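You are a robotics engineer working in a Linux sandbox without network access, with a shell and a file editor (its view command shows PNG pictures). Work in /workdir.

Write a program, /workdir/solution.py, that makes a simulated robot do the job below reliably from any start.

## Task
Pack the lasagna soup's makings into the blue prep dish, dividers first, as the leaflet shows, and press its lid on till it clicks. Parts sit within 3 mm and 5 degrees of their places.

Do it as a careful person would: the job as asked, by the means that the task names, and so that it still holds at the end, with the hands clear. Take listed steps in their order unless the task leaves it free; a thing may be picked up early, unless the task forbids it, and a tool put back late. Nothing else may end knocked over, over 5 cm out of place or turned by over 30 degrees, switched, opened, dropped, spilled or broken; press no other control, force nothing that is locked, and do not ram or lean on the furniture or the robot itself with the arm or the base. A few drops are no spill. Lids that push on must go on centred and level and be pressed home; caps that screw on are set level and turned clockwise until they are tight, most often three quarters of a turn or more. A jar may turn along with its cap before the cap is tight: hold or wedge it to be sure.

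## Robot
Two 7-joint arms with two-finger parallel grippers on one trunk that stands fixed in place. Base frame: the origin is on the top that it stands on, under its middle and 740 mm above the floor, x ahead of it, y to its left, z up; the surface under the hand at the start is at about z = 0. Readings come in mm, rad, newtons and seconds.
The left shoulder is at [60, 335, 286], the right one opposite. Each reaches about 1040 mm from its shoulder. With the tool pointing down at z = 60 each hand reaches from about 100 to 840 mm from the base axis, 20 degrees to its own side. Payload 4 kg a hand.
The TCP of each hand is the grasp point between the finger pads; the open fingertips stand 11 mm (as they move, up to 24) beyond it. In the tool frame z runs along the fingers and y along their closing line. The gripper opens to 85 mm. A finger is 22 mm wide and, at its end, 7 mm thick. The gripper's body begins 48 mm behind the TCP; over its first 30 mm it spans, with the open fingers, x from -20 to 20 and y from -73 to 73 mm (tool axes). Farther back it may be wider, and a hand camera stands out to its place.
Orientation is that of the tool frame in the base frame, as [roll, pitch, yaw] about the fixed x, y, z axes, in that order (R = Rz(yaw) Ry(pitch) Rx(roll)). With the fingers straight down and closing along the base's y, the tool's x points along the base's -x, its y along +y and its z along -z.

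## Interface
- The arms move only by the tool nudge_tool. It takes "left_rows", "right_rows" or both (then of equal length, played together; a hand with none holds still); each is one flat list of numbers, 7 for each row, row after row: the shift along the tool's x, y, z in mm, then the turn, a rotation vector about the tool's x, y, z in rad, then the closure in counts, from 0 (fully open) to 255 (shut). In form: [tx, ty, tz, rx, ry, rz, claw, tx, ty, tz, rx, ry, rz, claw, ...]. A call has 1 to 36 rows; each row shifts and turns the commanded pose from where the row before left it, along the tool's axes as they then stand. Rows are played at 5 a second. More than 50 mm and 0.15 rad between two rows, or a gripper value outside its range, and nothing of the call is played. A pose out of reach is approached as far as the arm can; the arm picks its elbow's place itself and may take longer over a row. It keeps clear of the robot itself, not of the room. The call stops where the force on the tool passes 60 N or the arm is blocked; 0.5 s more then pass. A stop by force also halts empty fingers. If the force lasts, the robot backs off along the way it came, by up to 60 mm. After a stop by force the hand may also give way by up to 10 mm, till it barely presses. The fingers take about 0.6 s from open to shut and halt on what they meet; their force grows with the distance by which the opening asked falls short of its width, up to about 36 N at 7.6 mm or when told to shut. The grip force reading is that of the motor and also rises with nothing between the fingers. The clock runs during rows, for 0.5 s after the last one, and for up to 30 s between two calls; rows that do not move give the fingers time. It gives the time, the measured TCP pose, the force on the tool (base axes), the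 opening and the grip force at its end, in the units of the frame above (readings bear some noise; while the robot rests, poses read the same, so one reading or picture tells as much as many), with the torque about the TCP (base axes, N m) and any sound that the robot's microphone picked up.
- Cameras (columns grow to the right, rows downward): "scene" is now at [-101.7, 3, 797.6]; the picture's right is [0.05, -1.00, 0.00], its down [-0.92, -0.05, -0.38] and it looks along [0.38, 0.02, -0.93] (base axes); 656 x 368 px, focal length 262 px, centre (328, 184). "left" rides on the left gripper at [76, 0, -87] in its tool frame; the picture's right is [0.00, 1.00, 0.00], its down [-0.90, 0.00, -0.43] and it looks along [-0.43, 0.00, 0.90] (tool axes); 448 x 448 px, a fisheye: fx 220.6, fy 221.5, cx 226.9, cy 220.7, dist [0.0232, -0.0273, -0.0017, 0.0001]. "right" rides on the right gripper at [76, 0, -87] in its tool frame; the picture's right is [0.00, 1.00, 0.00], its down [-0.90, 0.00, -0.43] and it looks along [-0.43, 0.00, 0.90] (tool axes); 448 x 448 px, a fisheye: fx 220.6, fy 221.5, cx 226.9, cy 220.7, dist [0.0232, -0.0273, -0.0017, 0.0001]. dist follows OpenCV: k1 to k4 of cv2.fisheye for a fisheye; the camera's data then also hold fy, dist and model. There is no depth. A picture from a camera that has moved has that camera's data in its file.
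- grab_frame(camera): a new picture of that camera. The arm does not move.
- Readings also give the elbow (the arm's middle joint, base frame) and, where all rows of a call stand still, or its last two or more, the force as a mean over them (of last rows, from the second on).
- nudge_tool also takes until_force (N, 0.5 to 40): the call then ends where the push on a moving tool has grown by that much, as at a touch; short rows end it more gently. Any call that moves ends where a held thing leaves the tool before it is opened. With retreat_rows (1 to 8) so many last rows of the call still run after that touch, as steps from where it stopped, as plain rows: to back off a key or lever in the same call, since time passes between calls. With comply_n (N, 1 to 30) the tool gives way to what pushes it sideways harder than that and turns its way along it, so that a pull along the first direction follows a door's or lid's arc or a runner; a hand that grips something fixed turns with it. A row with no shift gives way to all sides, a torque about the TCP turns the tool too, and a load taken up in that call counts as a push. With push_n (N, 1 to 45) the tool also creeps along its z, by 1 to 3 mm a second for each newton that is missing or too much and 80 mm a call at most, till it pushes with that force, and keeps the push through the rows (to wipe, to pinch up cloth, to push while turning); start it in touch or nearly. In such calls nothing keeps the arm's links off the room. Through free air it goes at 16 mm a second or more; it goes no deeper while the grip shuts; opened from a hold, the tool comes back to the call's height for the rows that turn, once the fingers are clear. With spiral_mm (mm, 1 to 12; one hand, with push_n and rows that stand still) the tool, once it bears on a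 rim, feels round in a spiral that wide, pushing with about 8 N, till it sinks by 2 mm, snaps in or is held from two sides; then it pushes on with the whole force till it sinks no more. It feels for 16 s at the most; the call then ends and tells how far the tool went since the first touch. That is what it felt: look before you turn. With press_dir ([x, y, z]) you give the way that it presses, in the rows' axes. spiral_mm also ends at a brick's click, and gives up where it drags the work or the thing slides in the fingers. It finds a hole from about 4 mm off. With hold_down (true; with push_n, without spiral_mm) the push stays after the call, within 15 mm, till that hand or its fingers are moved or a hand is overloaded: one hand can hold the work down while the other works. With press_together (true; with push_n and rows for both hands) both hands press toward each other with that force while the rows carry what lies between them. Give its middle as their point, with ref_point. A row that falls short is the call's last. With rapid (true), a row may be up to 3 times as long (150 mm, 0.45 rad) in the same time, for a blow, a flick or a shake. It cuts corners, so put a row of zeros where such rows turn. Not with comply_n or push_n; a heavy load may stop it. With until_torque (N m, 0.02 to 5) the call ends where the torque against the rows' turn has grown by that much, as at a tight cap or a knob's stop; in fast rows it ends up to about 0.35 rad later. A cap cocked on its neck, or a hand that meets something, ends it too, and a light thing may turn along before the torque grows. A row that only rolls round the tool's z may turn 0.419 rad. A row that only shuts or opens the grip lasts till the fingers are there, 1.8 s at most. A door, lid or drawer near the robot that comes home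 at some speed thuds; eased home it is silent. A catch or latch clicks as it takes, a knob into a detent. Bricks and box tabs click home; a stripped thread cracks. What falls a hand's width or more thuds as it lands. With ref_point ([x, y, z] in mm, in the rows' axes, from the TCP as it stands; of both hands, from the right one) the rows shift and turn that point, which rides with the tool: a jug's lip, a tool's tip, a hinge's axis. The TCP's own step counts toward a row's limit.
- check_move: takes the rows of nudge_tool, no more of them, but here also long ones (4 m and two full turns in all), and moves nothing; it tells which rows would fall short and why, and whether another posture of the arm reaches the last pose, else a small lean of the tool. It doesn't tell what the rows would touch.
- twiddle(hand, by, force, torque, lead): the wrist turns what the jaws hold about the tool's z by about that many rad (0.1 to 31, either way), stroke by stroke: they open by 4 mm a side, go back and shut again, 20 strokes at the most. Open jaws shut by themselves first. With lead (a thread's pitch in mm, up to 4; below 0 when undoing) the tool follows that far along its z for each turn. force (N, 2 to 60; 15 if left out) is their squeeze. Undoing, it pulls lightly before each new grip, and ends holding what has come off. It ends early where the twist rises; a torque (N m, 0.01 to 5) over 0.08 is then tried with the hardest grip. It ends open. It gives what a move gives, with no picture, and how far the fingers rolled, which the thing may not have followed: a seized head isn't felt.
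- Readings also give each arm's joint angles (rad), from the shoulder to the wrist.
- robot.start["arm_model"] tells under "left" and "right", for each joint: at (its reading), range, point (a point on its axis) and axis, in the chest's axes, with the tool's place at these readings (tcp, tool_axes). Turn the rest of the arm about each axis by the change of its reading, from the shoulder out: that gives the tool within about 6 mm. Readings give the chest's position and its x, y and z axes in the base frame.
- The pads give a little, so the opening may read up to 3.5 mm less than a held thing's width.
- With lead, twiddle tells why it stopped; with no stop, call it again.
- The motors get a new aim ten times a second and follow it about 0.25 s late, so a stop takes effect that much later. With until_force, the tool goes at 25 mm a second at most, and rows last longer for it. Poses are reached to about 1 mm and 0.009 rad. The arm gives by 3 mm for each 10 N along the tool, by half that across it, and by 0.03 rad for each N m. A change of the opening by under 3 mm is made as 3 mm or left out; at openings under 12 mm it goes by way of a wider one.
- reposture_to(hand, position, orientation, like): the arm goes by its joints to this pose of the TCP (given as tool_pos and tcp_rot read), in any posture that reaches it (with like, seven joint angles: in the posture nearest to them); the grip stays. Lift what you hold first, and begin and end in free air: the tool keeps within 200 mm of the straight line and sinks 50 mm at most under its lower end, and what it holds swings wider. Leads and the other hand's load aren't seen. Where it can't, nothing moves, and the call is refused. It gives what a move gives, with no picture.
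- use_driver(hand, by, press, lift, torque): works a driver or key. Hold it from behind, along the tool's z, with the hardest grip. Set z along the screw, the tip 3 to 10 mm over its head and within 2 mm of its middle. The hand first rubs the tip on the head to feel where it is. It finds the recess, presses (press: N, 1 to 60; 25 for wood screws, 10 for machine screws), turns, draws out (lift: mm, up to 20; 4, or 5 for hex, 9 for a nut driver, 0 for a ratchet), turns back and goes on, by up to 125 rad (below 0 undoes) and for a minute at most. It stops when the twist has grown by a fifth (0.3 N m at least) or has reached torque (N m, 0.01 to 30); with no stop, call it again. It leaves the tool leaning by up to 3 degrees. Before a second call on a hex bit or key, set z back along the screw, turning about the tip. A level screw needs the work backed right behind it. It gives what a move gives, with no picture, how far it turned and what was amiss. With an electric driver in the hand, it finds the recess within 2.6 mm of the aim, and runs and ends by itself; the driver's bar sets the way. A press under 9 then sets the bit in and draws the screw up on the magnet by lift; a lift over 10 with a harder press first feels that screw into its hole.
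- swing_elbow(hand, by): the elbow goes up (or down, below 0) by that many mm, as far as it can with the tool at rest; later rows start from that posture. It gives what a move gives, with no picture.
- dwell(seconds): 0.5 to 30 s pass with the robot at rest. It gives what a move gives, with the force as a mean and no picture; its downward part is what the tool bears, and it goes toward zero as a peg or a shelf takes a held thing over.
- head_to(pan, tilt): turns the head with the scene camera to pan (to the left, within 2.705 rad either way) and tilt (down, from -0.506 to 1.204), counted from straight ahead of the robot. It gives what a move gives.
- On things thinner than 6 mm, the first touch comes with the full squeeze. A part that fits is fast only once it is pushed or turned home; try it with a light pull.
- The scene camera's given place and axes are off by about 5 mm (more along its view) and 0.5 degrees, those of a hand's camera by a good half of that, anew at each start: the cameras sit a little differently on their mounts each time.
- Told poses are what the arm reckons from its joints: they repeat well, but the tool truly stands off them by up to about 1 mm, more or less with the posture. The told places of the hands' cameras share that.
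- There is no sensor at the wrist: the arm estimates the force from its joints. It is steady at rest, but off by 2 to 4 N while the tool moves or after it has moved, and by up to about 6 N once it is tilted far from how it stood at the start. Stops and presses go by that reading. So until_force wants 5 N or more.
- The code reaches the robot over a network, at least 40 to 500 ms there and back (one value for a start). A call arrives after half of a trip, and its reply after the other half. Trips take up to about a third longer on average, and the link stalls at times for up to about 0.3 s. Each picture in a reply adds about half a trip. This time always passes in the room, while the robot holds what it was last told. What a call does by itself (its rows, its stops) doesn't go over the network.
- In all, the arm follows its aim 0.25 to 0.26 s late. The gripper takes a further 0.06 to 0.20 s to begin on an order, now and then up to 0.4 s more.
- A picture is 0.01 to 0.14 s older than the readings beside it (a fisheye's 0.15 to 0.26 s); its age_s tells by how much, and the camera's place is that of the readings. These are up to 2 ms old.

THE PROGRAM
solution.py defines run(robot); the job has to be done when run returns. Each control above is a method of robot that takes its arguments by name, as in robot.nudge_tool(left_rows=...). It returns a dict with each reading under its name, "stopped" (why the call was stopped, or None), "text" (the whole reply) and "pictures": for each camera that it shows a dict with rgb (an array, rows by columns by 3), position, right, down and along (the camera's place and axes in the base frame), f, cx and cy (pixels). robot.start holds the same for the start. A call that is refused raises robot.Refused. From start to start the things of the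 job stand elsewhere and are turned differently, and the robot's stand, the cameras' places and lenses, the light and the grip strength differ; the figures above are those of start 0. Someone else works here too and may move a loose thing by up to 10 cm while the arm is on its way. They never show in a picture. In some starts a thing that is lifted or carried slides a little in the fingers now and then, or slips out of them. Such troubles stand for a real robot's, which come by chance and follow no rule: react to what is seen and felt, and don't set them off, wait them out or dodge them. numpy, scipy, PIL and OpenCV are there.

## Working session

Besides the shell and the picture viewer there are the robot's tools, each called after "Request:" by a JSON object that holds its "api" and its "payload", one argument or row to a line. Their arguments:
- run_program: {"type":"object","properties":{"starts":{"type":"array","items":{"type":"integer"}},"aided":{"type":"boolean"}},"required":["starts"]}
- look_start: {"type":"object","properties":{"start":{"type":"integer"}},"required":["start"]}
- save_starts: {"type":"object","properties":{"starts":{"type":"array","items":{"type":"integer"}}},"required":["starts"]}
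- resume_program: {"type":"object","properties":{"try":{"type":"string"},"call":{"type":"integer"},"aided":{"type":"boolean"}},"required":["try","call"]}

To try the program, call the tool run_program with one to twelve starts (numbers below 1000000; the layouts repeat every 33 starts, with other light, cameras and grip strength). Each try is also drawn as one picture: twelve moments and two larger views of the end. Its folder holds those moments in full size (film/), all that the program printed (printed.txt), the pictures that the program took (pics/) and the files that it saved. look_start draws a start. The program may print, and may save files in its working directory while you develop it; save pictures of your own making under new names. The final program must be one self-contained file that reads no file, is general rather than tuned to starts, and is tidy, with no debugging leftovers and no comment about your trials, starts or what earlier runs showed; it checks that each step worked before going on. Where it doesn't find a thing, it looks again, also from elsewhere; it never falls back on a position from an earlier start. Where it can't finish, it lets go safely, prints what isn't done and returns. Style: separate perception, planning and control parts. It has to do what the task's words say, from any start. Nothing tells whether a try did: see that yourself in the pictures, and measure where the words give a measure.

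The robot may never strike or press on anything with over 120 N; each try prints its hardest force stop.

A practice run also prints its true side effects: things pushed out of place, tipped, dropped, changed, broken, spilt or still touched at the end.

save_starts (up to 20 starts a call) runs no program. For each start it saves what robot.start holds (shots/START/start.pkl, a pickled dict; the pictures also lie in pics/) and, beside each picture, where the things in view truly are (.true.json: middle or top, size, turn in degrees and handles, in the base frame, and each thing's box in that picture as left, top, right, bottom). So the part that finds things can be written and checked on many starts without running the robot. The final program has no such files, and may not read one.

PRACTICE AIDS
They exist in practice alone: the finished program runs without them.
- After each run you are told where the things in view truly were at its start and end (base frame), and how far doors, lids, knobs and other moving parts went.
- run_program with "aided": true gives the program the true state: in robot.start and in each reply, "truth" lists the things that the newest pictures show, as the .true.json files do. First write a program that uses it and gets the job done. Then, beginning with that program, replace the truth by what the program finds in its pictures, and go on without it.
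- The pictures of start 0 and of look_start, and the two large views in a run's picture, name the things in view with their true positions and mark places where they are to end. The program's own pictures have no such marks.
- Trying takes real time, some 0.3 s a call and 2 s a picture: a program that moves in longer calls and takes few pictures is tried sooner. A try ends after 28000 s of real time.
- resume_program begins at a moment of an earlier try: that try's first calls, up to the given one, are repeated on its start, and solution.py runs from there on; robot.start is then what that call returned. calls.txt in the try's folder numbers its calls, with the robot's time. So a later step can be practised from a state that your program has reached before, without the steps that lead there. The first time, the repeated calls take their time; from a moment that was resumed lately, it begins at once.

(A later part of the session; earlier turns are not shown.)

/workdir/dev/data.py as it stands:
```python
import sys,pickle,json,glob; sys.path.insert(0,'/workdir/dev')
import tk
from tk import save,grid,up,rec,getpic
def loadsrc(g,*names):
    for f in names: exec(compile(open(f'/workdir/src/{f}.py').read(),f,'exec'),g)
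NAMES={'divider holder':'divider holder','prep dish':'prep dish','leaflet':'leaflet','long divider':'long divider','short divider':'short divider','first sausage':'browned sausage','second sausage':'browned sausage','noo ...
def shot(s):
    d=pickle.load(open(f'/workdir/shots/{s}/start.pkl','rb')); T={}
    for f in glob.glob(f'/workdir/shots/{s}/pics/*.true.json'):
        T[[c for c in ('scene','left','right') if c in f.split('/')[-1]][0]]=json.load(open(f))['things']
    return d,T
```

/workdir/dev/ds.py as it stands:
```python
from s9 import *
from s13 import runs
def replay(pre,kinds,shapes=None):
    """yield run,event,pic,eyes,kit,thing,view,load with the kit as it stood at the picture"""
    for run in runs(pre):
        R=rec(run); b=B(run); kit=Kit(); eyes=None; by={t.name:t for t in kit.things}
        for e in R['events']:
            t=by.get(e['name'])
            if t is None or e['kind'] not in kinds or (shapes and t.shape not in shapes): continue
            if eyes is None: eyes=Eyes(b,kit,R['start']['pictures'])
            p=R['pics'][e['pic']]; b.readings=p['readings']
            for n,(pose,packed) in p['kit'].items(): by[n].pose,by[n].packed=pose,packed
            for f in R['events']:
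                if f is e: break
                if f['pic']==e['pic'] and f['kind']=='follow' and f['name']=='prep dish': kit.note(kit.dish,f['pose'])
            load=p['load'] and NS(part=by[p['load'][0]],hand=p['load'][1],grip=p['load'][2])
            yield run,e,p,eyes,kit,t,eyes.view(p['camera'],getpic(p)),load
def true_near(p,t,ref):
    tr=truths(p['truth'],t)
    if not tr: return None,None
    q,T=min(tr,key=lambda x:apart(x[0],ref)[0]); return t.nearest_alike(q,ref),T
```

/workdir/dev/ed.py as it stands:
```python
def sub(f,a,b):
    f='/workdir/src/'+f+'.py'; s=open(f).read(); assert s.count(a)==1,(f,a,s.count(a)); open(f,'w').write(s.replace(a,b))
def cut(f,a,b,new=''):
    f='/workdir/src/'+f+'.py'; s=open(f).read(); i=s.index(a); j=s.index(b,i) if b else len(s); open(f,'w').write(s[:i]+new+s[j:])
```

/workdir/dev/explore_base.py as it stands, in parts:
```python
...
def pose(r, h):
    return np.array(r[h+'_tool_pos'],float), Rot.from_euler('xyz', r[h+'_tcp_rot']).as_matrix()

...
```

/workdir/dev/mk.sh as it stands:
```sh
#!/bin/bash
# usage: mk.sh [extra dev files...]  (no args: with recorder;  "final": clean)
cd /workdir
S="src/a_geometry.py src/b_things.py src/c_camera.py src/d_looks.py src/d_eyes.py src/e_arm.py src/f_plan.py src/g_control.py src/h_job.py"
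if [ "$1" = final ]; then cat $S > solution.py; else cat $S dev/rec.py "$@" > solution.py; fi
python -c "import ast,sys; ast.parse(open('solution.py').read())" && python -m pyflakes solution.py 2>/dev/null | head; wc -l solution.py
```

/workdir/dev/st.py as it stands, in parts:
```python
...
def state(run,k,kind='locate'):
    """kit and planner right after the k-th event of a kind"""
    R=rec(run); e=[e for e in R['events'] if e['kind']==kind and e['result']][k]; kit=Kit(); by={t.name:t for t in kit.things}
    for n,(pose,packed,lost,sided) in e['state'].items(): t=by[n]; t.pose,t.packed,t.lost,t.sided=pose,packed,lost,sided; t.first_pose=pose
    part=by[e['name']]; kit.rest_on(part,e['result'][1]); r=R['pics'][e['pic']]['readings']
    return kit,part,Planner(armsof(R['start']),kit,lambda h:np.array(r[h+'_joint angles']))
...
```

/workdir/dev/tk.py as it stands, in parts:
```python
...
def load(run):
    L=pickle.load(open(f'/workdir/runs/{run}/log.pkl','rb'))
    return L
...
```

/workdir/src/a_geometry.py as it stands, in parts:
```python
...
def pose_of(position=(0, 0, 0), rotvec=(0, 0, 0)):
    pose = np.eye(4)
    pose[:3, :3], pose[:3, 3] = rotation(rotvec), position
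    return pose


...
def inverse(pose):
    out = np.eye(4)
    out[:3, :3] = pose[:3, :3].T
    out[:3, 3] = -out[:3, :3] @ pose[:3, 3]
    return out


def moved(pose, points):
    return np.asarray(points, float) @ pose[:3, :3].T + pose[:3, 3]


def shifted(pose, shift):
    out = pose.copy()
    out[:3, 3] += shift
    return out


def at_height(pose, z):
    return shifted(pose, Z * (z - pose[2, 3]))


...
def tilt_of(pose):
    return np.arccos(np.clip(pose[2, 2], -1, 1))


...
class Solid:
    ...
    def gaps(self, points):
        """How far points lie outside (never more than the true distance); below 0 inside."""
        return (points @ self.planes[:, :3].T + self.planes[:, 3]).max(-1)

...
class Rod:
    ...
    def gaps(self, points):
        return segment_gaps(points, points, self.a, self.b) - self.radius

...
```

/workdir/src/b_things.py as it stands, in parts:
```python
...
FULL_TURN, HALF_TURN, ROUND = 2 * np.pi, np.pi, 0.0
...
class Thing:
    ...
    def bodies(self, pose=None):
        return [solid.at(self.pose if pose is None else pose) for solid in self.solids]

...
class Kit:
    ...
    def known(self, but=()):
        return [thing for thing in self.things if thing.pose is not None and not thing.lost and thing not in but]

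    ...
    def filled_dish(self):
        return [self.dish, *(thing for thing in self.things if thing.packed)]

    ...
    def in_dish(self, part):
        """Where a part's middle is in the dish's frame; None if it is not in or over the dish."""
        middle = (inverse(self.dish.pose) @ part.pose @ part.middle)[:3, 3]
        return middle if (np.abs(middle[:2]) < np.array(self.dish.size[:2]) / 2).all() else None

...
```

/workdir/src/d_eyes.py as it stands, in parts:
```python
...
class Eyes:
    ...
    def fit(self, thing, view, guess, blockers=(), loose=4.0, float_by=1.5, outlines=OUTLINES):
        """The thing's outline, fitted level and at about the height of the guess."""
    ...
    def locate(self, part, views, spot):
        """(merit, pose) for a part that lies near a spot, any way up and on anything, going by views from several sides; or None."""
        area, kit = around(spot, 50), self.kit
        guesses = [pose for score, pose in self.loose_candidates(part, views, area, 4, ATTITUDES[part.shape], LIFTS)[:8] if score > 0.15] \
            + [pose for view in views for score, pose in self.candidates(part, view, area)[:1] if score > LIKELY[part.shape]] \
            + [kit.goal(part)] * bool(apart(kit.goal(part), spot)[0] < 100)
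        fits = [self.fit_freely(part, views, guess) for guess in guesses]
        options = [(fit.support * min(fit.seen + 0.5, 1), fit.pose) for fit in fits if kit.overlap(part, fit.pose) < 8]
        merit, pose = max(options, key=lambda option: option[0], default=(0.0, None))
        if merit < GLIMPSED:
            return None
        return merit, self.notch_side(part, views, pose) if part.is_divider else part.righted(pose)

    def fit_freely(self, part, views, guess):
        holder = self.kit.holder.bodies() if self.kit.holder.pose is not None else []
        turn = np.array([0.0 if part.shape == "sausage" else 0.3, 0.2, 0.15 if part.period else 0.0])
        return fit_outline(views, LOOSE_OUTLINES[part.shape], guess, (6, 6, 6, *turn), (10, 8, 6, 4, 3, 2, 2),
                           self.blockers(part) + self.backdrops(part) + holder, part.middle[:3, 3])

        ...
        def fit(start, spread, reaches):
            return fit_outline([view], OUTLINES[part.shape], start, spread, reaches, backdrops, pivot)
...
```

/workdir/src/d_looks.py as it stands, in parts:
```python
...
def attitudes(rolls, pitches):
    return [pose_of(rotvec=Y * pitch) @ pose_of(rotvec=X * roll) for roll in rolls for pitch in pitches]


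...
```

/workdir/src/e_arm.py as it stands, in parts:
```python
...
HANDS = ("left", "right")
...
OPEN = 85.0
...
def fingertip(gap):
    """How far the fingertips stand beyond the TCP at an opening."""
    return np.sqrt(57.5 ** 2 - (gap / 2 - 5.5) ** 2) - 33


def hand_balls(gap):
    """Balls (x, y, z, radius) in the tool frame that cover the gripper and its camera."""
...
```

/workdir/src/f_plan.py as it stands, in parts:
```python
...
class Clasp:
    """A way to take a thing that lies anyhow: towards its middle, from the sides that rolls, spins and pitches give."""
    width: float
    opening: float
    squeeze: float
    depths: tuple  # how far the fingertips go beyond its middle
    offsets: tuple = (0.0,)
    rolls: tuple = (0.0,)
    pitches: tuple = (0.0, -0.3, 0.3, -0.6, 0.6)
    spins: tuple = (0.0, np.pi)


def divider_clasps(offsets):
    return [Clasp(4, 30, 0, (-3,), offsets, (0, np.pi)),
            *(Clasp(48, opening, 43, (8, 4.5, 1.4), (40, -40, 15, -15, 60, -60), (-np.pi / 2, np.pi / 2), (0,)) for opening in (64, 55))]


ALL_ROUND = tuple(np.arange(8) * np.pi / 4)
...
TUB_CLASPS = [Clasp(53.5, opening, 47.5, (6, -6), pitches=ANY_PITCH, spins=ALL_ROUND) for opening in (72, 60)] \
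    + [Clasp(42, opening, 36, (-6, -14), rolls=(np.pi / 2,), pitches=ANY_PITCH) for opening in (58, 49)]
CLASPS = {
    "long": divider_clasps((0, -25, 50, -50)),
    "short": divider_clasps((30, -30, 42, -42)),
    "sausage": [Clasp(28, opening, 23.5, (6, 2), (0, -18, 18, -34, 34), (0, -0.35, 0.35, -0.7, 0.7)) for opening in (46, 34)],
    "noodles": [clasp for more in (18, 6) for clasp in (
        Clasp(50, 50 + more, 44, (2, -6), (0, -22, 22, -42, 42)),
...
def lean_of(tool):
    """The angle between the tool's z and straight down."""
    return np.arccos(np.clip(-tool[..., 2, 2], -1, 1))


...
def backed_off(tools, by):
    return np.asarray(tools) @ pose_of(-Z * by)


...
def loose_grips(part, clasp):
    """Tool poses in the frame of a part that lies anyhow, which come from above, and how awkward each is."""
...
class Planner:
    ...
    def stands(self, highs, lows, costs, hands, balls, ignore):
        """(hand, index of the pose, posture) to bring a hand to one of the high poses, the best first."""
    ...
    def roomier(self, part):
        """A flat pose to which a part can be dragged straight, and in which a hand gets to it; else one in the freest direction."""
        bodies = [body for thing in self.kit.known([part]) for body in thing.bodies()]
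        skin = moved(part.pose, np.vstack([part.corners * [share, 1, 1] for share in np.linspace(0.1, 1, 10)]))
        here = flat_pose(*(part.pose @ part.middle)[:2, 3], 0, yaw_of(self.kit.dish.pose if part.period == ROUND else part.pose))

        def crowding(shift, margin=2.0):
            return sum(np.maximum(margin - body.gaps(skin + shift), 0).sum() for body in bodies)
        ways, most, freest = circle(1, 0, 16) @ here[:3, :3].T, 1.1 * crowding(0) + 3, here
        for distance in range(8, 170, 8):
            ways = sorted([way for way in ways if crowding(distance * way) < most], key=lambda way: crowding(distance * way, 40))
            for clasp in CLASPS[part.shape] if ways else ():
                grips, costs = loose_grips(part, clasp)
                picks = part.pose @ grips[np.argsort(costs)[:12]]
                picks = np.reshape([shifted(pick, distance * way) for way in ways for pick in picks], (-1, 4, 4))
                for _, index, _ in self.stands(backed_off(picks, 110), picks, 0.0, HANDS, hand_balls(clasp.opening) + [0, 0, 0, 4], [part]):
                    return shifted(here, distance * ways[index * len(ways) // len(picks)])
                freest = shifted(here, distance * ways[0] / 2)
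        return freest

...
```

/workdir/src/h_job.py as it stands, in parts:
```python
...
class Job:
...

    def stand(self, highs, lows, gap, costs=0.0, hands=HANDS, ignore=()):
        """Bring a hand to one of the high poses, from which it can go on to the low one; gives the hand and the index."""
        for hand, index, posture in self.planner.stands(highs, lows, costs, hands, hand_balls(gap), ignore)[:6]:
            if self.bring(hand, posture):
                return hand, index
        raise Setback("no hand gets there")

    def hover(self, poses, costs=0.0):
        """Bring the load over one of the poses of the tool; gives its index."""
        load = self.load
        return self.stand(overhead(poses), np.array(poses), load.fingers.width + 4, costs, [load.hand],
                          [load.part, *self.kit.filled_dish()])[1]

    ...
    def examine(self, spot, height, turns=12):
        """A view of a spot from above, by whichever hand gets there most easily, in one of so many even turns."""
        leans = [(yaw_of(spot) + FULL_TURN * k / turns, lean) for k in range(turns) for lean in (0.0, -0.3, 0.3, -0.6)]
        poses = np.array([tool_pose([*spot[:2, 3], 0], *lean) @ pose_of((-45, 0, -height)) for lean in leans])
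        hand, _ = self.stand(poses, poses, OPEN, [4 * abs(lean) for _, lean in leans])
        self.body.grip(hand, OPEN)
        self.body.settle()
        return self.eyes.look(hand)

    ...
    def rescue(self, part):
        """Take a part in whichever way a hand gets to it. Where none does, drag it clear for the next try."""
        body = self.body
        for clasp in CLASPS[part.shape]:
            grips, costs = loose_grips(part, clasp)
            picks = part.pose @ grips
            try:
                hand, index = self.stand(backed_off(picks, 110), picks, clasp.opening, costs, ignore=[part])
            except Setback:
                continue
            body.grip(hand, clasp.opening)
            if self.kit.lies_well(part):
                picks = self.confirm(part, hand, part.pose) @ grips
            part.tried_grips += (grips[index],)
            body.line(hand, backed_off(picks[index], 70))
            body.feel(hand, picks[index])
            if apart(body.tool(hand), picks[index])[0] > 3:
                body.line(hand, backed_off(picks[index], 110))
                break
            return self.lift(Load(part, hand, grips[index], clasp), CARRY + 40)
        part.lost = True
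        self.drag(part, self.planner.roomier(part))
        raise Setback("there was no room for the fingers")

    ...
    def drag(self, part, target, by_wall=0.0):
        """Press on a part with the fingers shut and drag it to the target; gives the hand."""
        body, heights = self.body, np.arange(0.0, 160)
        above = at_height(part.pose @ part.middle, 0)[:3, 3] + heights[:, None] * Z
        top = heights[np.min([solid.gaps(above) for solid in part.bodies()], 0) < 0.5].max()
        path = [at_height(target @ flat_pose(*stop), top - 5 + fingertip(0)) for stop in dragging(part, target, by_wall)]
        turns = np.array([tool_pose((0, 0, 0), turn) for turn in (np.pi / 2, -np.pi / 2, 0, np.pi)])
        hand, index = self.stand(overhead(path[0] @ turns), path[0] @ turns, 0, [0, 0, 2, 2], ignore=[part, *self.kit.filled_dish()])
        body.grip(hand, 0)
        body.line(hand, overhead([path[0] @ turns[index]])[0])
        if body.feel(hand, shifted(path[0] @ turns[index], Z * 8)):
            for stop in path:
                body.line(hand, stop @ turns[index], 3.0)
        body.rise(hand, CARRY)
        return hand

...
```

View /workdir/view/a.png

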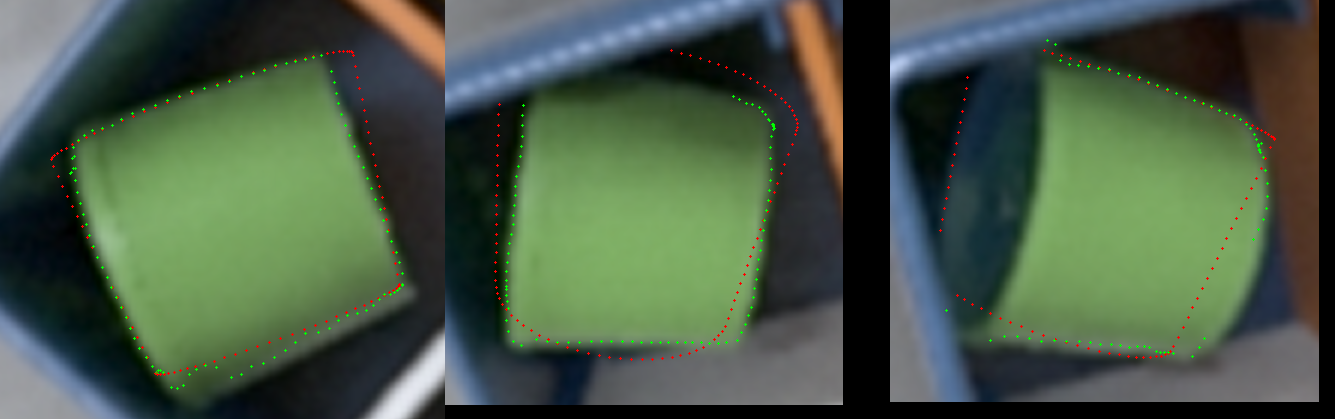

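```bash
cd /workdir/dev; python - <<'EOF'
from ed import *
sub('d_eyes','''        fits = [self.fit_freely(part, views, guess) for guess in guesses]
''','''        fits = [self.fit_freely(part, views, guess) for guess in guesses]
        if part.period == ROUND and fits:  # its pattern tells little about the way that it points
            middle = np.median([(fit.pose @ part.middle)[:3, 3] for fit in fits], 0)
            fits += [self.fit_freely(part, views, pose_of(middle, Z * yaw) @ attitude @ inverse(part.middle))
                     for attitude in attitudes([0], (0.7, 1.46, 2.3)) for yaw in np.arange(10) * FULL_TURN / 10]
''')
sub('f_plan','''    spins: tuple = (0.0, np.pi)
''','''    spins: tuple = (0.0, np.pi)

    @property
    def balls(self):
        """The hand's balls, and a row of them between the pads, where nothing else may be."""
        across = np.arange(-self.opening / 2, self.opening / 2, 4)
        return np.vstack([hand_balls(self.opening), [(0, y, fingertip(self.opening) - 3, 1.5) for y in across]])
''')
sub('f_plan','hand_balls(clasp.opening) + [0, 0, 0, 4]','clasp.balls + [0, 0, 0, 4 * (self.kit.in_dish(part) is None)]')
sub('h_job','def stand(self, highs, lows, gap, costs','def stand(self, highs, lows, balls, costs')
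sub('h_job','hands, hand_balls(gap), ignore)[:6]','hands, balls, ignore)[:6]')
sub('h_job','np.array(poses), load.fingers.width + 4, costs, [load.hand],\n                          [load.part','np.array(poses), hand_balls(load.fingers.width + 4), costs,\n                          [load.hand], [load.part')
sub('h_job','self.stand(poses, poses, OPEN,','self.stand(poses, poses, hand_balls(OPEN),')
sub('h_job','picks, clasp.opening, costs, ignore','picks, clasp.balls, costs, ignore')
sub('h_job','path[0] @ turns, 0, [0, 0, 2, 2], ignore=[part, *self.kit.filled_dish()])','path[0] @ turns, hand_balls(0), [0, 0, 2, 2],\n                                 ignore=[part, *self.kit.filled_dish()])')
EOF
python loc.py 043_start42 spinach onion; cat > st2.py <<'EOF'
from st import *
import time
def tell(kit,part,P):
    for clasp in CLASPS[part.shape]:
        g,c=loose_grips(part,clasp); picks=part.pose@g; s=P.stands(backed_off(picks,110),picks,c,HANDS,clasp.balls,[part])
        b=clasp.balls; best=(-99,None)
        for p in picks:
            cen=moved(p,b[:,:3]); r=np.min([x.gaps(cen)-b[:,3] for t in kit.known([part]) for x in t.bodies()],0); best=max(best,(r.min().round(1),int(r.argmin())))
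        print('   clasp',clasp.width,clasp.opening,len(g),'stands',len(s),'room',best)
for run,k in [(a.split(':')[0],int(a.split(':')[1])) for a in sys.argv[1:]]:
    kit,part,P=state(run,k); print(run,k,part.name,(part.pose@part.middle)[:3,3],kit.in_dish(part),np.degrees(tilt_of(part.pose)).round()); tell(kit,part,P)
    t0=time.time(); r=P.roomier(part); d=r[:3,3]-at_height(part.pose@part.middle,0)[:3,3]; print('  ->',d,'%.1fs'%(time.time()-t0)); part.pose=shifted(part.pose,d); print(kit.in_dish(part)); tell(kit,part,P)
EOF
python st2.py 043_start39:-1 041_start39:-1
```

```text
043_start42 51 onion off spot 4 merit 0.81 err 3.8 tilt 9/0 5s
043_start42 62 spinach off spot 4 merit 0.84 err 1.9 tilt 84/83 4s
043_start39 -1 second sausage [430.87  12.2   20.  ] [-26.36 -59.06  20.  ] 0.0
   clasp 28 46 180 stands 0 room (np.float64(-2.1), 24)
   clasp 28 34 180 stands 0 room (np.float64(-4.3), 9)
  -> [-16.38 -11.48   0.  ] 3.8s
[-34.74 -40.9   20.  ]
   clasp 28 46 180 stands 0 room (np.float64(-1.9), 15)
   clasp 28 34 180 stands 0 room (np.float64(-3.5), 15)
041_start39 -1 onion tub [352.26  91.09  31.41] [69.34 37.73 31.41] 85.0
   clasp 53.5 72 48 stands 0 room (np.float64(-6.9), 1)
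   clasp 53.5 60 48 stands 0 room (np.float64(-6.1), 11)
   clasp 42 58 28 stands 0 room (np.float64(-5.1), 10)
   clasp 42 49 28 stands 0 room (np.float64(-2.3), 13)
  -> [-3.41  2.09  0.  ] 5.1s
[72.17 40.56 31.41]
   clasp 53.5 72 48 stands 0 room (np.float64(-4.5), 9)
   clasp 53.5 60 48 stands 0 room (np.float64(-6.6), 10)
   clasp 42 58 28 stands 0 room (np.float64(-3.0), 10)
   clasp 42 49 28 stands 0 room (np.float64(-1.8), 13)
```

```bash
cd /workdir/dev; python - <<'EOF'
from ed import *
sub('f_plan','Clasp(28, opening, 23.5, (6, 2), (0, -18, 18, -34, 34), (0, -0.35, 0.35, -0.7, 0.7)) for opening in (46, 34)','Clasp(28, opening, 23.5, (6, 2, -2), (0, -18, 18, -34, 34), (0, -0.35, 0.35, -0.7, 0.7)) for opening in (46, 35)')
sub('f_plan','for opening in (58, 49)]','for opening in (58, 47)]')
sub('f_plan','''                picks = part.pose @ grips[np.argsort(costs)[:12]]
''','''                picks = part.pose @ grips[np.argsort(lean_of(part.pose @ grips) + 0.01 * costs)[:24]]
''')
EOF
python st2.py 043_start39:-1 041_start39:-1 042_start42:2
```

```text
043_start39 -1 second sausage [430.87  12.2   20.  ] [-26.36 -59.06  20.  ] 0.0
   clasp 28 46 350 stands 0 room (np.float64(-2.0), 24)
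   clasp 28 35 350 stands 0 room (np.float64(-2.5), 1)
  -> [-15.62  -3.47   0.  ] 3.6s
[-26.99 -43.07  20.  ]
   clasp 28 46 350 stands 0 room (np.float64(-3.6), 13)
   clasp 28 35 350 stands 46 room (np.float64(0.6), 15)
041_start39 -1 onion tub [352.26  91.09  31.41] [69.34 37.73 31.41] 85.0
   clasp 53.5 72 48 stands 0 room (np.float64(-6.9), 1)
   clasp 53.5 60 48 stands 0 room (np.float64(-6.1), 11)
   clasp 42 58 28 stands 0 room (np.float64(-5.1), 10)
   clasp 42 47 28 stands 0 room (np.float64(-2.5), 13)
  -> [-1.26 -7.9   0.  ] 8.6s
[61.95 40.8  31.41]
   clasp 53.5 72 48 stands 0 room (np.float64(-6.8), 13)
   clasp 53.5 60 48 stands 0 room (np.float64(-5.6), 9)
   clasp 42 58 28 stands 0 room (np.float64(-3.2), 10)
   clasp 42 47 28 stands 36 room (np.float64(-0.8), 13)
042_start42 2 short divider [ 262.01 -149.93    2.  ] None 90.0
   clasp 4 30 0 stands 0 room (-99, None)
   clasp 48 64 12 stands 0 room (np.float64(-11.8), 15)
   clasp 48 55 12 stands 0 room (np.float64(-7.3), 15)
  -> [31.47 -5.8   0.  ] 9.4s
None
   clasp 4 30 0 stands 0 room (-99, None)
   clasp 48 64 12 stands 12 room (np.float64(8.0), 16)
   clasp 48 55 12 stands 12 room (np.float64(8.0), 16)
```

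```bash
cd /workdir; dev/mk.sh
```

```text
2242 solution.py
```

Request:
{"api": "run_program", "payload": {
  "starts": [49,50,52,53,54,55,56,57,58,63,165],
  "aided": true
}}

```text
start 49: the program ran to its end; ended at 449 s after 267 calls; force stops 0; side effects: none; picture: runs/044_start49/film.png
truly, at the start (base frame, mm): prep dish middle [300.0, 157.0, 29.0], turned 166.0 degrees; long divider middle [171.0, -115.0, 30.0], turned -91.0 degrees; short divider middle [123.0, -115.0, 30.0], turned -91.0 degrees; browned sausage middle [408.0, 423.0, 19.0], turned -67.0 degrees; browned sausage middle [455.0, 440.0, 19.0], turned -72.0 degrees; lasagna noodle bundle middle [-1.0, 169.0, 13.0], turned 84.0 degrees; onion tub middle [120.0, 175.0, 21.0], turned 153.0 degrees; spinach tub middle [283.0, 316.0, 21.0], turned -52.0 degrees; dish lid middle [299.0, -184.0, 17.0], turned 89.0 degrees; leaflet middle [603.0, 92.0, 133.0], turned -89.0 degrees; oblong plate middle [431.0, 432.0, 6.0], turned -70.0 degrees; divider holder middle [147.0, -115.0, 10.0], turned -91.0 degrees
truly, at the end (base frame, mm): prep dish middle [300.0, 157.0, 29.0], turned 166.0 degrees; long divider middle [299.0, 157.0, 30.0], turned 166.0 degrees; short divider middle [270.0, 164.0, 30.0], turned -104.0 degrees; browned sausage middle [322.0, 95.0, 20.0], turned 166.0 degrees; browned sausage middle [331.0, 127.0, 20.0], turned 167.0 degrees; lasagna noodle bundle middle [345.0, 184.0, 19.0], turned -13.0 degrees; onion tub middle [225.0, 137.0, 27.0], turned 128.0 degrees; spinach tub middle [243.0, 209.0, 27.0], turned -80.0 degrees; dish lid middle [300.0, 157.0, 67.0], turned 166.0 degrees; leaflet middle [603.0, 92.0, 133.0], turned -89.0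 degrees; oblong plate middle [431.0, 432.0, 6.0], turned -70.0 degrees; divider holder middle [147.0, -115.0, 10.0], turned -91.0 degrees
  > drag second sausage by [4.3 0.6] yaw 0 wall -0 call 119
  > drag noodle bundle by [-2.   1.7] yaw -0 wall 0 call 156
  > drag noodle bundle by [-1.2 -1.9] yaw -0 wall 0 call 165
   eyes measure onion tub -> None pic 33
All is packed and the lid is on.
TRUE long(1.0,0.2,0|0,0) shor(0.5,-0.8,0|0,0) saus(1.7,0.8,0|0,0) saus(0.7,-0.4,0|1,0) nood(0.9,0.9,0|1,0) onio(0.3,-0.4,0|0,0) spin(0.9,1.0,0|0,0) lid(0.0,0.0,0|0,0)
cpu 24 pics 50

start 50: the program ran to its end; ended at 475 s after 302 calls; force stops 0; side effects: none; picture: runs/044_start50/film.png
truly, at the start (base frame, mm): prep dish middle [359.0, 192.0, 29.0], turned -176.0 degrees; long divider middle [302.0, -218.0, 30.0], turned -113.0 degrees; short divider middle [257.0, -200.0, 30.0], turned -113.0 degrees; browned sausage middle [466.0, 425.0, 19.0], turned -85.0 degrees; browned sausage middle [516.0, 426.0, 19.0], turned -90.0 degrees; lasagna noodle bundle middle [302.0, 375.0, 13.0], turned -144.0 degrees; onion tub middle [299.0, 0.0, 21.0], turned -166.0 degrees; spinach tub middle [162.0, 296.0, 21.0], turned -77.0 degrees; dish lid middle [613.0, -193.0, 17.0], turned 169.0 degrees; divider holder middle [279.0, -209.0, 10.0], turned -113.0 degrees; oblong plate middle [491.0, 425.0, 6.0], turned -88.0 degrees; leaflet middle [693.0, 153.0, 133.0], turned -93.0 degrees
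truly, at the end (base frame, mm): prep dish middle [358.0, 191.0, 29.0], turned -176.0 degrees; long divider middle [357.0, 191.0, 30.0], turned -176.0 degrees; short divider middle [327.0, 189.0, 30.0], turned -86.0 degrees; browned sausage middle [399.0, 138.0, 20.0], turned -176.0 degrees; browned sausage middle [397.0, 173.0, 20.0], turned -176.0 degrees; lasagna noodle bundle middle [394.0, 232.0, 19.0], turned -177.0 degrees; onion tub middle [292.0, 149.0, 27.0], turned -147.0 degrees; spinach tub middle [287.0, 225.0, 27.0], turned -58.0 degrees; dish lid middle [358.0, 191.0, 67.0], turned -176.0 degrees; oblong plate middle [491.0, 425.0, 6.0], turned -88.0 degrees; leaflet middle [693.0, 153.0, 133.0], turned -93.0 degrees; divider holder middle [280.0, -209.0, 10.0], turned -113.0 degrees
   eyes follow first sausage -> False pic 12
   eyes locate first sausage -> None pic 16
   eyes locate first sausage -> None pic 19
   eyes locate first sausage -> None pic 22
  > found first sausage at [467. 425.  19.] tilt 0 (true [-1. -0.  0.] tilt 0) pic 26
  > drag second sausage by [2.4 0.5] yaw -0 wall -0 call 175
  > drag second sausage by [-0.4  2.3] yaw 0 wall -0 call 184
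All is packed and the lid is on.
TRUE long(1.0,-0.1,0|0,0) shor(-0.2,-1.1,0|-0,0) saus(0.8,1.7,0|0,0) saus(0.4,-1.3,0|0,0) nood(-0.8,-0.4,0|-1,0) onio(1.0,0.0,0|0,0) spin(-0.3,-0.9,0|0,0) lid(0.0,0.0,0|0,0)
cpu 31 pics 62

start 52: the program ran to its end; ended at 385 s after 227 calls; force stops 0; side effects: none; picture: runs/044_start52/film.png
truly, at the start (base frame, mm): prep dish middle [371.0, -88.0, 29.0], turned -80.0 degrees; long divider middle [197.0, -329.0, 30.0], turned -89.0 degrees; short divider middle [149.0, -330.0, 30.0], turned -89.0 degrees; browned sausage middle [474.0, 277.0, 19.0], turned -78.0 degrees; browned sausage middle [523.0, 285.0, 19.0], turned -83.0 degrees; lasagna noodle bundle middle [185.0, -71.0, 13.0], turned -70.0 degrees; onion tub middle [406.0, 433.0, 21.0], turned 122.0 degrees; spinach tub middle [416.0, 98.0, 21.0], turned -5.0 degrees; dish lid middle [401.0, -410.0, 17.0], turned 36.0 degrees; leaflet middle [655.0, -41.0, 133.0], turned -89.0 degrees; oblong plate middle [499.0, 281.0, 6.0], turned -81.0 degrees; divider holder middle [173.0, -329.0, 10.0], turned -89.0 degrees
truly, at the end (base frame, mm): prep dish middle [369.0, -85.0, 29.0], turned -80.0 degrees; long divider middle [370.0, -85.0, 30.0], turned -80.0 degrees; short divider middle [375.0, -115.0, 30.0], turned 10.0 degrees; browned sausage middle [416.0, -39.0, 20.0], turned -81.0 degrees; browned sausage middle [385.0, -44.0, 20.0], turned -80.0 degrees; lasagna noodle bundle middle [326.0, -53.0, 19.0], turned -80.0 degrees; onion tub middle [418.0, -146.0, 27.0], turned 56.0 degrees; spinach tub middle [344.0, -159.0, 27.0], turned 20.0 degrees; dish lid middle [369.0, -85.0, 67.0], turned 100.0 degrees; leaflet middle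 [655.0, -41.0, 133.0], turned -89.0 degrees; divider holder middle [173.0, -329.0, 10.0], turned -89.0 degrees; oblong plate middle [499.0, 281.0, 6.0], turned -81.0 degrees
   refused reposture_to it found no way there; nothing moved
   refused reposture_to it found no way there; nothing moved
   refused reposture_to it found no way there; nothing moved
   refused reposture_to it found no way there; nothing moved
   refused reposture_to it found no way there; nothing moved
   refused reposture_to it found no way there; nothing moved
   refused reposture_to it found no way there; nothing moved
   refused reposture_to it found no way there; nothing moved
All is packed and the lid is on.
TRUE long(0.2,1.0,0|0,0) shor(0.7,-0.6,0|0,0) saus(0.9,0.3,0|-1,0) saus(0.4,0.9,0|0,0) nood(-1.0,1.2,0|0,0) onio(0.6,0.2,0|0,0) spin(0.8,-0.0,0|0,0) lid(0.0,0.0,0|0,0)
cpu 21 pics 42

start 53: the program ran to its end; ended at 343 s after 224 calls; force stops 0; side effects: none; picture: runs/044_start53/film.png
truly, at the start (base frame, mm): prep dish middle [452.0, -131.0, 29.0], turned 98.0 degrees; long divider middle [287.0, -319.0, 30.0], turned -90.0 degrees; short divider middle [239.0, -319.0, 30.0], turned -90.0 degrees; browned sausage middle [437.0, 229.0, 19.0], turned -97.0 degrees; browned sausage middle [486.0, 220.0, 19.0], turned -102.0 degrees; lasagna noodle bundle middle [225.0, 190.0, 13.0], turned -56.0 degrees; onion tub middle [446.0, 55.0, 21.0], turned 38.0 degrees; spinach tub middle [272.0, -161.0, 21.0], turned -54.0 degrees; dish lid middle [545.0, -490.0, 17.0], turned 14.0 degrees; divider holder middle [263.0, -319.0, 10.0], turned -90.0 degrees; leaflet middle [688.0, -11.0, 133.0], turned -86.0 degrees; oblong plate middle [461.0, 224.0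, 6.0], turned -100.0 degrees
truly, at the end (base frame, mm): prep dish middle [452.0, -131.0, 29.0], turned 98.0 degrees; long divider middle [452.0, -130.0, 30.0], turned 98.0 degrees; short divider middle [448.0, -101.0, 30.0], turned -172.0 degrees; browned sausage middle [435.0, -171.0, 20.0], turned -82.0 degrees; browned sausage middle [404.0, -176.0, 20.0], turned -82.0 degrees; lasagna noodle bundle middle [493.0, -165.0, 19.0], turned -80.0 degrees; onion tub middle [405.0, -69.0, 27.0], turned 1.0 degrees; spinach tub middle [479.0, -58.0, 27.0], turned -61.0 degrees; dish lid middle [452.0, -131.0, 67.0], turned 98.0 degrees; leaflet middle [688.0, -11.0, 133.0], turned -86.0 degrees; divider holder middle [263.0, -319.0, 10.0], turned -90.0 degrees; oblong plate middle [461.0, 224.0, 6.0], turned -100.0 degrees
All is packed and the lid is on.
TRUE long(1.0,-0.1,0|0,0) shor(-0.2,-0.3,0|0,0) saus(0.1,-0.2,0|0,0) saus(0.8,0.4,0|0,0) nood(-1.4,2.1,0|2,0) onio(0.0,-0.1,0|0,0) spin(1.2,0.4,0|0,0) lid(0.0,0.0,0|0,0)
cpu 21 pics 43

start 54: the program ran to its end; ended at 359 s after 236 calls; force stops 0; side effects: none; picture: runs/044_start54/film.png
truly, at the start (base frame, mm): prep dish middle [321.0, -100.0, 29.0], turned 45.0 degrees; long divider middle [349.0, -407.0, 30.0], turned -97.0 degrees; short divider middle [301.0, -401.0, 30.0], turned -97.0 degrees; browned sausage middle [467.0, 254.0, 19.0], turned -82.0 degrees; browned sausage middle [517.0, 258.0, 19.0], turned -87.0 degrees; lasagna noodle bundle middle [311.0, 346.0, 13.0], turned -85.0 degrees; onion tub middle [114.0, 156.0, 21.0], turned -79.0 degrees; spinach tub middle [313.0, 103.0, 21.0], turned -144.0 degrees; dish lid middle [501.0, -499.0, 17.0], turned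 93.0 degrees; leaflet middle [645.0, -93.0, 133.0], turned -91.0 degrees; divider holder middle [325.0, -404.0, 10.0], turned -97.0 degrees; oblong plate middle [492.0, 256.0, 6.0], turned -85.0 degrees
truly, at the end (base frame, mm): prep dish middle [322.0, -99.0, 29.0], turned 45.0 degrees; long divider middle [322.0, -100.0, 30.0], turned 45.0 degrees; short divider middle [343.0, -78.0, 30.0], turned -45.0 degrees; browned sausage middle [280.0, -111.0, 20.0], turned -136.0 degrees; browned sausage middle [256.0, -88.0, 20.0], turned -135.0 degrees; lasagna noodle bundle middle [323.0, -154.0, 19.0], turned -134.0 degrees; onion tub middle [343.0, -25.0, 27.0], turned -139.0 degrees; spinach tub middle [396.0, -77.0, 27.0], turned 156.0 degrees; dish lid middle [322.0, -99.0, 67.0], turned -134.0 degrees; leaflet middle [645.0, -93.0, 133.0], turned -91.0 degrees; divider holder middle [325.0, -404.0, 10.0], turned -97.0 degrees; oblong plate middle [492.0, 256.0, 6.0], turned -85.0 degrees
   eyes measure noodle bundle -> None pic 23
All is packed and the lid is on.
TRUE long(-0.7,-0.7,0|0,0) shor(0.0,0.3,0|0,0) saus(-0.9,0.4,0|0,0) saus(-0.2,-0.8,0|-1,0) nood(-0.2,-1.6,0|1,0) onio(-0.2,-1.0,0|0,0) spin(0.8,1.0,0|0,0) lid(0.0,0.0,0|1,0)
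cpu 23 pics 46

start 55: the program ran to its end; ended at 415 s after 266 calls; force stops 0; side effects: none; picture: runs/044_start55/film.png
truly, at the start (base frame, mm): prep dish middle [411.0, 115.0, 29.0], turned -93.0 degrees; long divider middle [166.0, -160.0, 30.0], turned -97.0 degrees; short divider middle [118.0, -154.0, 30.0], turned -97.0 degrees; browned sausage middle [427.0, 434.0, 19.0], turned -98.0 degrees; browned sausage middle [476.0, 424.0, 19.0], turned -103.0 degrees; lasagna noodle bundle middle [216.0, 503.0, 13.0], turned -23.0 degrees; onion tub middle [277.0, 207.0, 21.0], turned -8.0 degrees; spinach tub middle [175.0, 374.0, 21.0], turned -110.0 degrees; dish lid middle [338.0, -174.0, 17.0], turned 104.0 degrees; oblong plate middle [452.0, 429.0, 6.0], turned -101.0 degrees; leaflet middle [660.0, 68.0, 133.0], turned -85.0 degrees; divider holder middle [142.0, -157.0, 10.0], turned -97.0 degrees
truly, at the end (base frame, mm): prep dish middle [410.0, 115.0, 29.0], turned -93.0 degrees; long divider middle [410.0, 115.0, 30.0], turned -93.0 degrees; short divider middle [408.0, 85.0, 30.0], turned -3.0 degrees; browned sausage middle [434.0, 152.0, 20.0], turned -94.0 degrees; browned sausage middle [466.0, 150.0, 20.0], turned -94.0 degrees; lasagna noodle bundle middle [373.0, 155.0, 19.0], turned -94.0 degrees; onion tub middle [444.0, 45.0, 27.0], turned -147.0 degrees; spinach tub middle [368.0, 49.0, 27.0], turned 141.0 degrees; dish lid middle [410.0, 115.0, 67.0], turned 87.0 degrees; leaflet middle [660.0, 68.0, 133.0], turned -85.0 degrees; oblong plate middle [452.0, 429.0, 6.0], turned -101.0 degrees; divider holder middle [142.0, -157.0, 10.0], turned -97.0 degrees
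   eyes search  -> False pic 0
  > found noodle bundle at [216. 503.  13.] tilt 0 (true [-0.  0.  0.] tilt 0) pic 25
  > drag second sausage by [0.4 4.5] yaw -1 wall -0 call 208
  > drag second sausage by [ 1.6 -1.4] yaw -4 wall -7 call 221
All is packed and the lid is on.
TRUE long(0.0,-0.0,0|0,0) shor(-0.4,-0.1,0|0,0) saus(0.1,0.1,0|-1,0) saus(-0.2,0.0,0|-1,0) nood(-0.0,-1.0,0|-1,0) onio(0.4,-0.2,0|0,0) spin(-0.3,-0.4,0|0,0) lid(0.0,-0.0,0|0,0)
cpu 26 pics 50

start 56: the program ran to its end; ended at 464 s after 302 calls; force stops 0; side effects: none; picture: runs/044_start56/film.png
truly, at the start (base frame, mm): prep dish middle [429.0, 1.0, 29.0], turned 85.0 degrees; long divider middle [181.0, -183.0, 30.0], turned -73.0 degrees; short divider middle [135.0, -197.0, 30.0], turned -73.0 degrees; browned sausage middle [384.0, 250.0, 19.0], turned -76.0 degrees; browned sausage middle [433.0, 260.0, 19.0], turned -81.0 degrees; lasagna noodle bundle middle [204.0, 475.0, 13.0], turned 94.0 degrees; onion tub middle [257.0, 8.0, 21.0], turned -159.0 degrees; spinach tub middle [163.0, 233.0, 21.0], turned 130.0 degrees; dish lid middle [431.0, -320.0, 17.0], turned -177.0 degrees; leaflet middle [671.0, 41.0, 133.0], turned -94.0 degrees; oblong plate middle [408.0, 255.0, 6.0], turned -79.0 degrees; divider holder middle [158.0, -190.0, 10.0], turned -73.0 degrees
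truly, at the end (base frame, mm): prep dish middle [429.0, 5.0, 29.0], turned 86.0 degrees; long divider middle [429.0, 4.0, 30.0], turned 86.0 degrees; short divider middle [431.0, 35.0, 30.0], turned -4.0 degrees; browned sausage middle [369.0, -29.0, 20.0], turned -95.0 degrees; browned sausage middle [404.0, -31.0, 20.0], turned -94.0 degrees; lasagna noodle bundle middle [464.0, -37.0, 19.0], turned 86.0 degrees; onion tub middle [397.0, 76.0, 27.0], turned 152.0 degrees; spinach tub middle [472.0, 69.0, 27.0], turned 80.0 degrees; dish lid middle [429.0, 5.0, 67.0], turned -94.0 degrees; leaflet middle [671.0, 41.0, 133.0], turned -94.0 degrees; oblong plate middle [408.0, 255.0, 6.0], turned -79.0 degrees; divider holder middle [158.0, -190.0, 10.0], turned -73.0 degrees
   eyes search  -> False pic 0
  > square long divider call 30
   heard thud call 114
second sausage: the left arm was stopped on its way
  > found second sausage at [449. 168.  22.] tilt 18 (true [ 1. -1.  2.] tilt 16) pic 25
  > rescue second sausage at [449. 168.  22.] tilt 18 (true [ 1. -1.  2.] tilt 16) call 129
  > found noodle bundle at [203. 475.  13.] tilt 0 (true [1. 0. 0.] tilt 0) pic 34
  > drag first sausage by [ 0.8 -4.2] yaw -2 wall 0 call 261
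All is packed and the lid is on.
TRUE long(-1.0,-0.1,0|0,0) shor(0.1,-0.1,0|0,0) saus(-0.1,3.5,0|-1,0) saus(0.3,0.4,0|0,0) nood(-1.5,0.2,0|0,0) onio(1.2,-0.4,0|0,0) spin(-1.1,0.5,0|0,0) lid(0.0,-0.0,0|0,0)
cpu 31 pics 58

start 57: the program ran to its end; ended at 392 s after 218 calls; force stops 0; side effects: none; picture: runs/044_start57/film.png
truly, at the start (base frame, mm): prep dish middle [252.0, -55.0, 29.0], turned -118.0 degrees; long divider middle [286.0, -328.0, 30.0], turned -67.0 degrees; short divider middle [242.0, -347.0, 30.0], turned -67.0 degrees; browned sausage middle [442.0, 281.0, 19.0], turned -87.0 degrees; browned sausage middle [492.0, 281.0, 19.0], turned -92.0 degrees; lasagna noodle bundle middle [454.0, 33.0, 13.0], turned 175.0 degrees; onion tub middle [177.0, 194.0, 21.0], turned 165.0 degrees; spinach tub middle [477.0, 134.0, 21.0], turned -128.0 degrees; dish lid middle [580.0, -386.0, 17.0], turned -27.0 degrees; oblong plate middle [467.0, 281.0, 6.0], turned -90.0 degrees; leaflet middle [658.0, -3.0, 133.0], turned -92.0 degrees; divider holder middle [264.0, -338.0, 10.0], turned -67.0 degrees
truly, at the end (base frame, mm): prep dish middle [251.0, -55.0, 29.0], turned -118.0 degrees; long divider middle [251.0, -55.0, 30.0], turned -118.0 degrees; short divider middle [236.0, -81.0, 30.0], turned -28.0 degrees; browned sausage middle [316.0, -48.0, 20.0], turned -119.0 degrees; browned sausage middle [289.0, -32.0, 20.0], turned -118.0 degrees; lasagna noodle bundle middle [236.0, -2.0, 19.0], turned 61.0 degrees; onion tub middle [252.0, -133.0, 27.0], turned 151.0 degrees; spinach tub middle [185.0, -97.0, 27.0], turned -141.0 degrees; dish lid middle [251.0, -55.0, 67.0], turned -118.0 degrees; divider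 holder middle [264.0, -338.0, 10.0], turned -67.0 degrees; leaflet middle [658.0, -3.0, 133.0], turned -92.0 degrees; oblong plate middle [467.0, 281.0, 6.0], turned -90.0 degrees
All is packed and the lid is on.
TRUE long(0.0,0.0,0|0,0) shor(-1.0,0.0,0|0,1) saus(1.3,0.1,0|-1,0) saus(-0.1,0.8,0|0,0) nood(-1.8,-0.1,0|-1,0) onio(0.6,-0.1,0|0,0) spin(-0.3,-0.4,0|0,0) lid(0.0,0.0,0|0,0)
cpu 21 pics 42

start 58: the program ran to its end; ended at 344 s after 230 calls; force stops 0; side effects: none; picture: runs/044_start58/film.png
truly, at the start (base frame, mm): prep dish middle [380.0, -22.0, 29.0], turned -85.0 degrees; long divider middle [263.0, -407.0, 30.0], turned -122.0 degrees; short divider middle [222.0, -382.0, 30.0], turned -122.0 degrees; browned sausage middle [486.0, 239.0, 19.0], turned -83.0 degrees; browned sausage middle [536.0, 242.0, 19.0], turned -88.0 degrees; lasagna noodle bundle middle [228.0, 176.0, 13.0], turned 101.0 degrees; onion tub middle [229.0, -144.0, 21.0], turned -118.0 degrees; spinach tub middle [178.0, -44.0, 21.0], turned -112.0 degrees; dish lid middle [445.0, -460.0, 17.0], turned 88.0 degrees; divider holder middle [243.0, -395.0, 10.0], turned -122.0 degrees; leaflet middle [697.0, -160.0, 133.0], turned -88.0 degrees; oblong plate middle [511.0, 241.0, 6.0], turned -86.0 degrees
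truly, at the end (base frame, mm): prep dish middle [379.0, -20.0, 29.0], turned -85.0 degrees; long divider middle [380.0, -20.0, 30.0], turned -85.0 degrees; short divider middle [382.0, -50.0, 30.0], turned -175.0 degrees; browned sausage middle [397.0, 20.0, 20.0], turned -85.0 degrees; browned sausage middle [430.0, 22.0, 20.0], turned -85.0 degrees; lasagna noodle bundle middle [337.0, 14.0, 19.0], turned 96.0 degrees; onion tub middle [423.0, -84.0, 27.0], turned -98.0 degrees; spinach tub middle [348.0, -91.0, 27.0], turned -121.0 degrees; dish lid middle [379.0, -21.0, 67.0], turned 95.0 degrees; oblong plate middle [511.0, 241.0, 6.0], turned -86.0 degrees; leaflet middle [697.0, -160.0, 133.0], turned -88.0 degrees; divider holder middle [243.0, -395.0, 10.0], turned -122.0 degrees
  > drag second sausage by [4.4 0.9] yaw -0 wall -0 call 108
   heard pop call 225
All is packed and the lid is on.
TRUE long(0.1,1.0,0|0,0) shor(0.4,-0.1,0|0,0) saus(0.6,0.5,0|0,0) saus(-0.3,-0.6,0|0,0) nood(0.5,-0.9,0|1,0) onio(-0.5,-0.1,0|0,0) spin(0.7,0.6,0|0,0) lid(1.0,-0.1,0|0,0)
cpu 21 pics 44

start 63: the program ran to its end; ended at 393 s after 260 calls; force stops 0; side effects: none; picture: runs/044_start63/film.png
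truly, at the start (base frame, mm): prep dish middle [406.0, 115.0, 29.0], turned -17.0 degrees; long divider middle [229.0, -197.0, 30.0], turned -82.0 degrees; short divider middle [181.0, -204.0, 30.0], turned -82.0 degrees; browned sausage middle [400.0, 409.0, 19.0], turned -108.0 degrees; browned sausage middle [447.0, 390.0, 19.0], turned -113.0 degrees; lasagna noodle bundle middle [208.0, 291.0, 13.0], turned -3.0 degrees; onion tub middle [191.0, 186.0, 21.0], turned -94.0 degrees; spinach tub middle [181.0, 38.0, 21.0], turned 59.0 degrees; dish lid middle [407.0, -333.0, 17.0], turned -3.0 degrees; oblong plate middle [423.0, 400.0, 6.0], turned -111.0 degrees; divider holder middle [205.0, -200.0, 10.0], turned -82.0 degrees; leaflet middle [697.0, 92.0, 133.0], turned -89.0 degrees
truly, at the end (base frame, mm): prep dish middle [406.0, 115.0, 29.0], turned -17.0 degrees; long divider middle [406.0, 115.0, 30.0], turned -17.0 degrees; short divider middle [435.0, 107.0, 30.0], turned -107.0 degrees; browned sausage middle [386.0, 178.0, 20.0], turned 163.0 degrees; browned sausage middle [376.0, 147.0, 20.0], turned 162.0 degrees; lasagna noodle bundle middle [360.0, 89.0, 19.0], turned -18.0 degrees; onion tub middle [481.0, 131.0, 27.0], turned -156.0 degrees; spinach tub middle [459.0, 59.0, 27.0], turned -4.0 degrees; dish lid middle [406.0, 115.0, 67.0], turned -17.0 degrees; leaflet middle [697.0, 92.0, 133.0], turned -89.0 degrees; oblong plate middle [423.0, 400.0, 6.0], turned -111.0 degrees; divider holder middle [205.0, -200.0, 10.0], turned -82.0 degrees
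first sausage: the left arm was stopped on its way
  > found first sausage at [405. 255.  14.] tilt 0 (true [-0.  1.  0.] tilt 36) pic 17
   eyes measure spinach tub -> None pic 40
All is packed and the lid is on.
TRUE long(0.0,-0.0,0|0,0) shor(0.8,-0.1,0|0,0) saus(0.5,0.4,-6|0,36) saus(-0.0,-0.2,0|-1,0) nood(1.6,-0.3,0|-1,0) onio(-0.1,-1.2,0|0,0) spin(-0.7,0.6,0|0,0) lid(0.0,-0.0,0|0,0)
cpu 27 pics 53

start 165: the program ran to its end; ended at 317 s after 214 calls; force stops 0; side effects: none; picture: runs/044_start165/film.png
truly, at the start (base frame, mm): prep dish middle [432.0, -75.0, 29.0], turned -76.0 degrees; long divider middle [186.0, -227.0, 30.0], turned -100.0 degrees; short divider middle [138.0, -219.0, 30.0], turned -100.0 degrees; browned sausage middle [441.0, 355.0, 19.0], turned -52.0 degrees; browned sausage middle [482.0, 384.0, 19.0], turned -57.0 degrees; lasagna noodle bundle middle [269.0, 196.0, 13.0], turned -39.0 degrees; onion tub middle [205.0, 11.0, 21.0], turned 68.0 degrees; spinach tub middle [500.0, 192.0, 21.0], turned 180.0 degrees; dish lid middle [501.0, -392.0, 17.0], turned -34.0 degrees; leaflet middle [700.0, 17.0, 133.0], turned -94.0 degrees; oblong plate middle [461.0, 370.0, 6.0], turned -55.0 degrees; divider holder middle [162.0, -223.0, 10.0], turned -100.0 degrees
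truly, at the end (base frame, mm): prep dish middle [432.0, -76.0, 29.0], turned -76.0 degrees; long divider middle [432.0, -75.0, 30.0], turned -76.0 degrees; short divider middle [439.0, -105.0, 30.0], turned 14.0 degrees; browned sausage middle [443.0, -34.0, 20.0], turned -74.0 degrees; browned sausage middle [476.0, -26.0, 20.0], turned -77.0 degrees; lasagna noodle bundle middle [386.0, -49.0, 19.0], turned -77.0 degrees; onion tub middle [485.0, -133.0, 27.0], turned 7.0 degrees; spinach tub middle [412.0, -150.0, 27.0], turned -152.0 degrees; dish lid middle [432.0, -76.0, 67.0], turned -77.0 degrees; leaflet middle [700.0, 17.0, 133.0], turned -94.0 degrees; divider holder middle [162.0, -223.0, 10.0], turned -100.0 degrees
All is packed and the lid is on.
TRUE long(-1.0,0.2,0|0,0) shor(-0.2,0.2,0|0,1) saus(0.1,0.8,0|-1,0) saus(-0.1,-1.2,0|2,0) nood(0.7,-0.1,0|-1,0) onio(0.3,-0.2,0|0,0) spin(-0.2,1.2,0|0,0) lid(0.0,-0.0,0|-1,0)
cpu 21 pics 42
```

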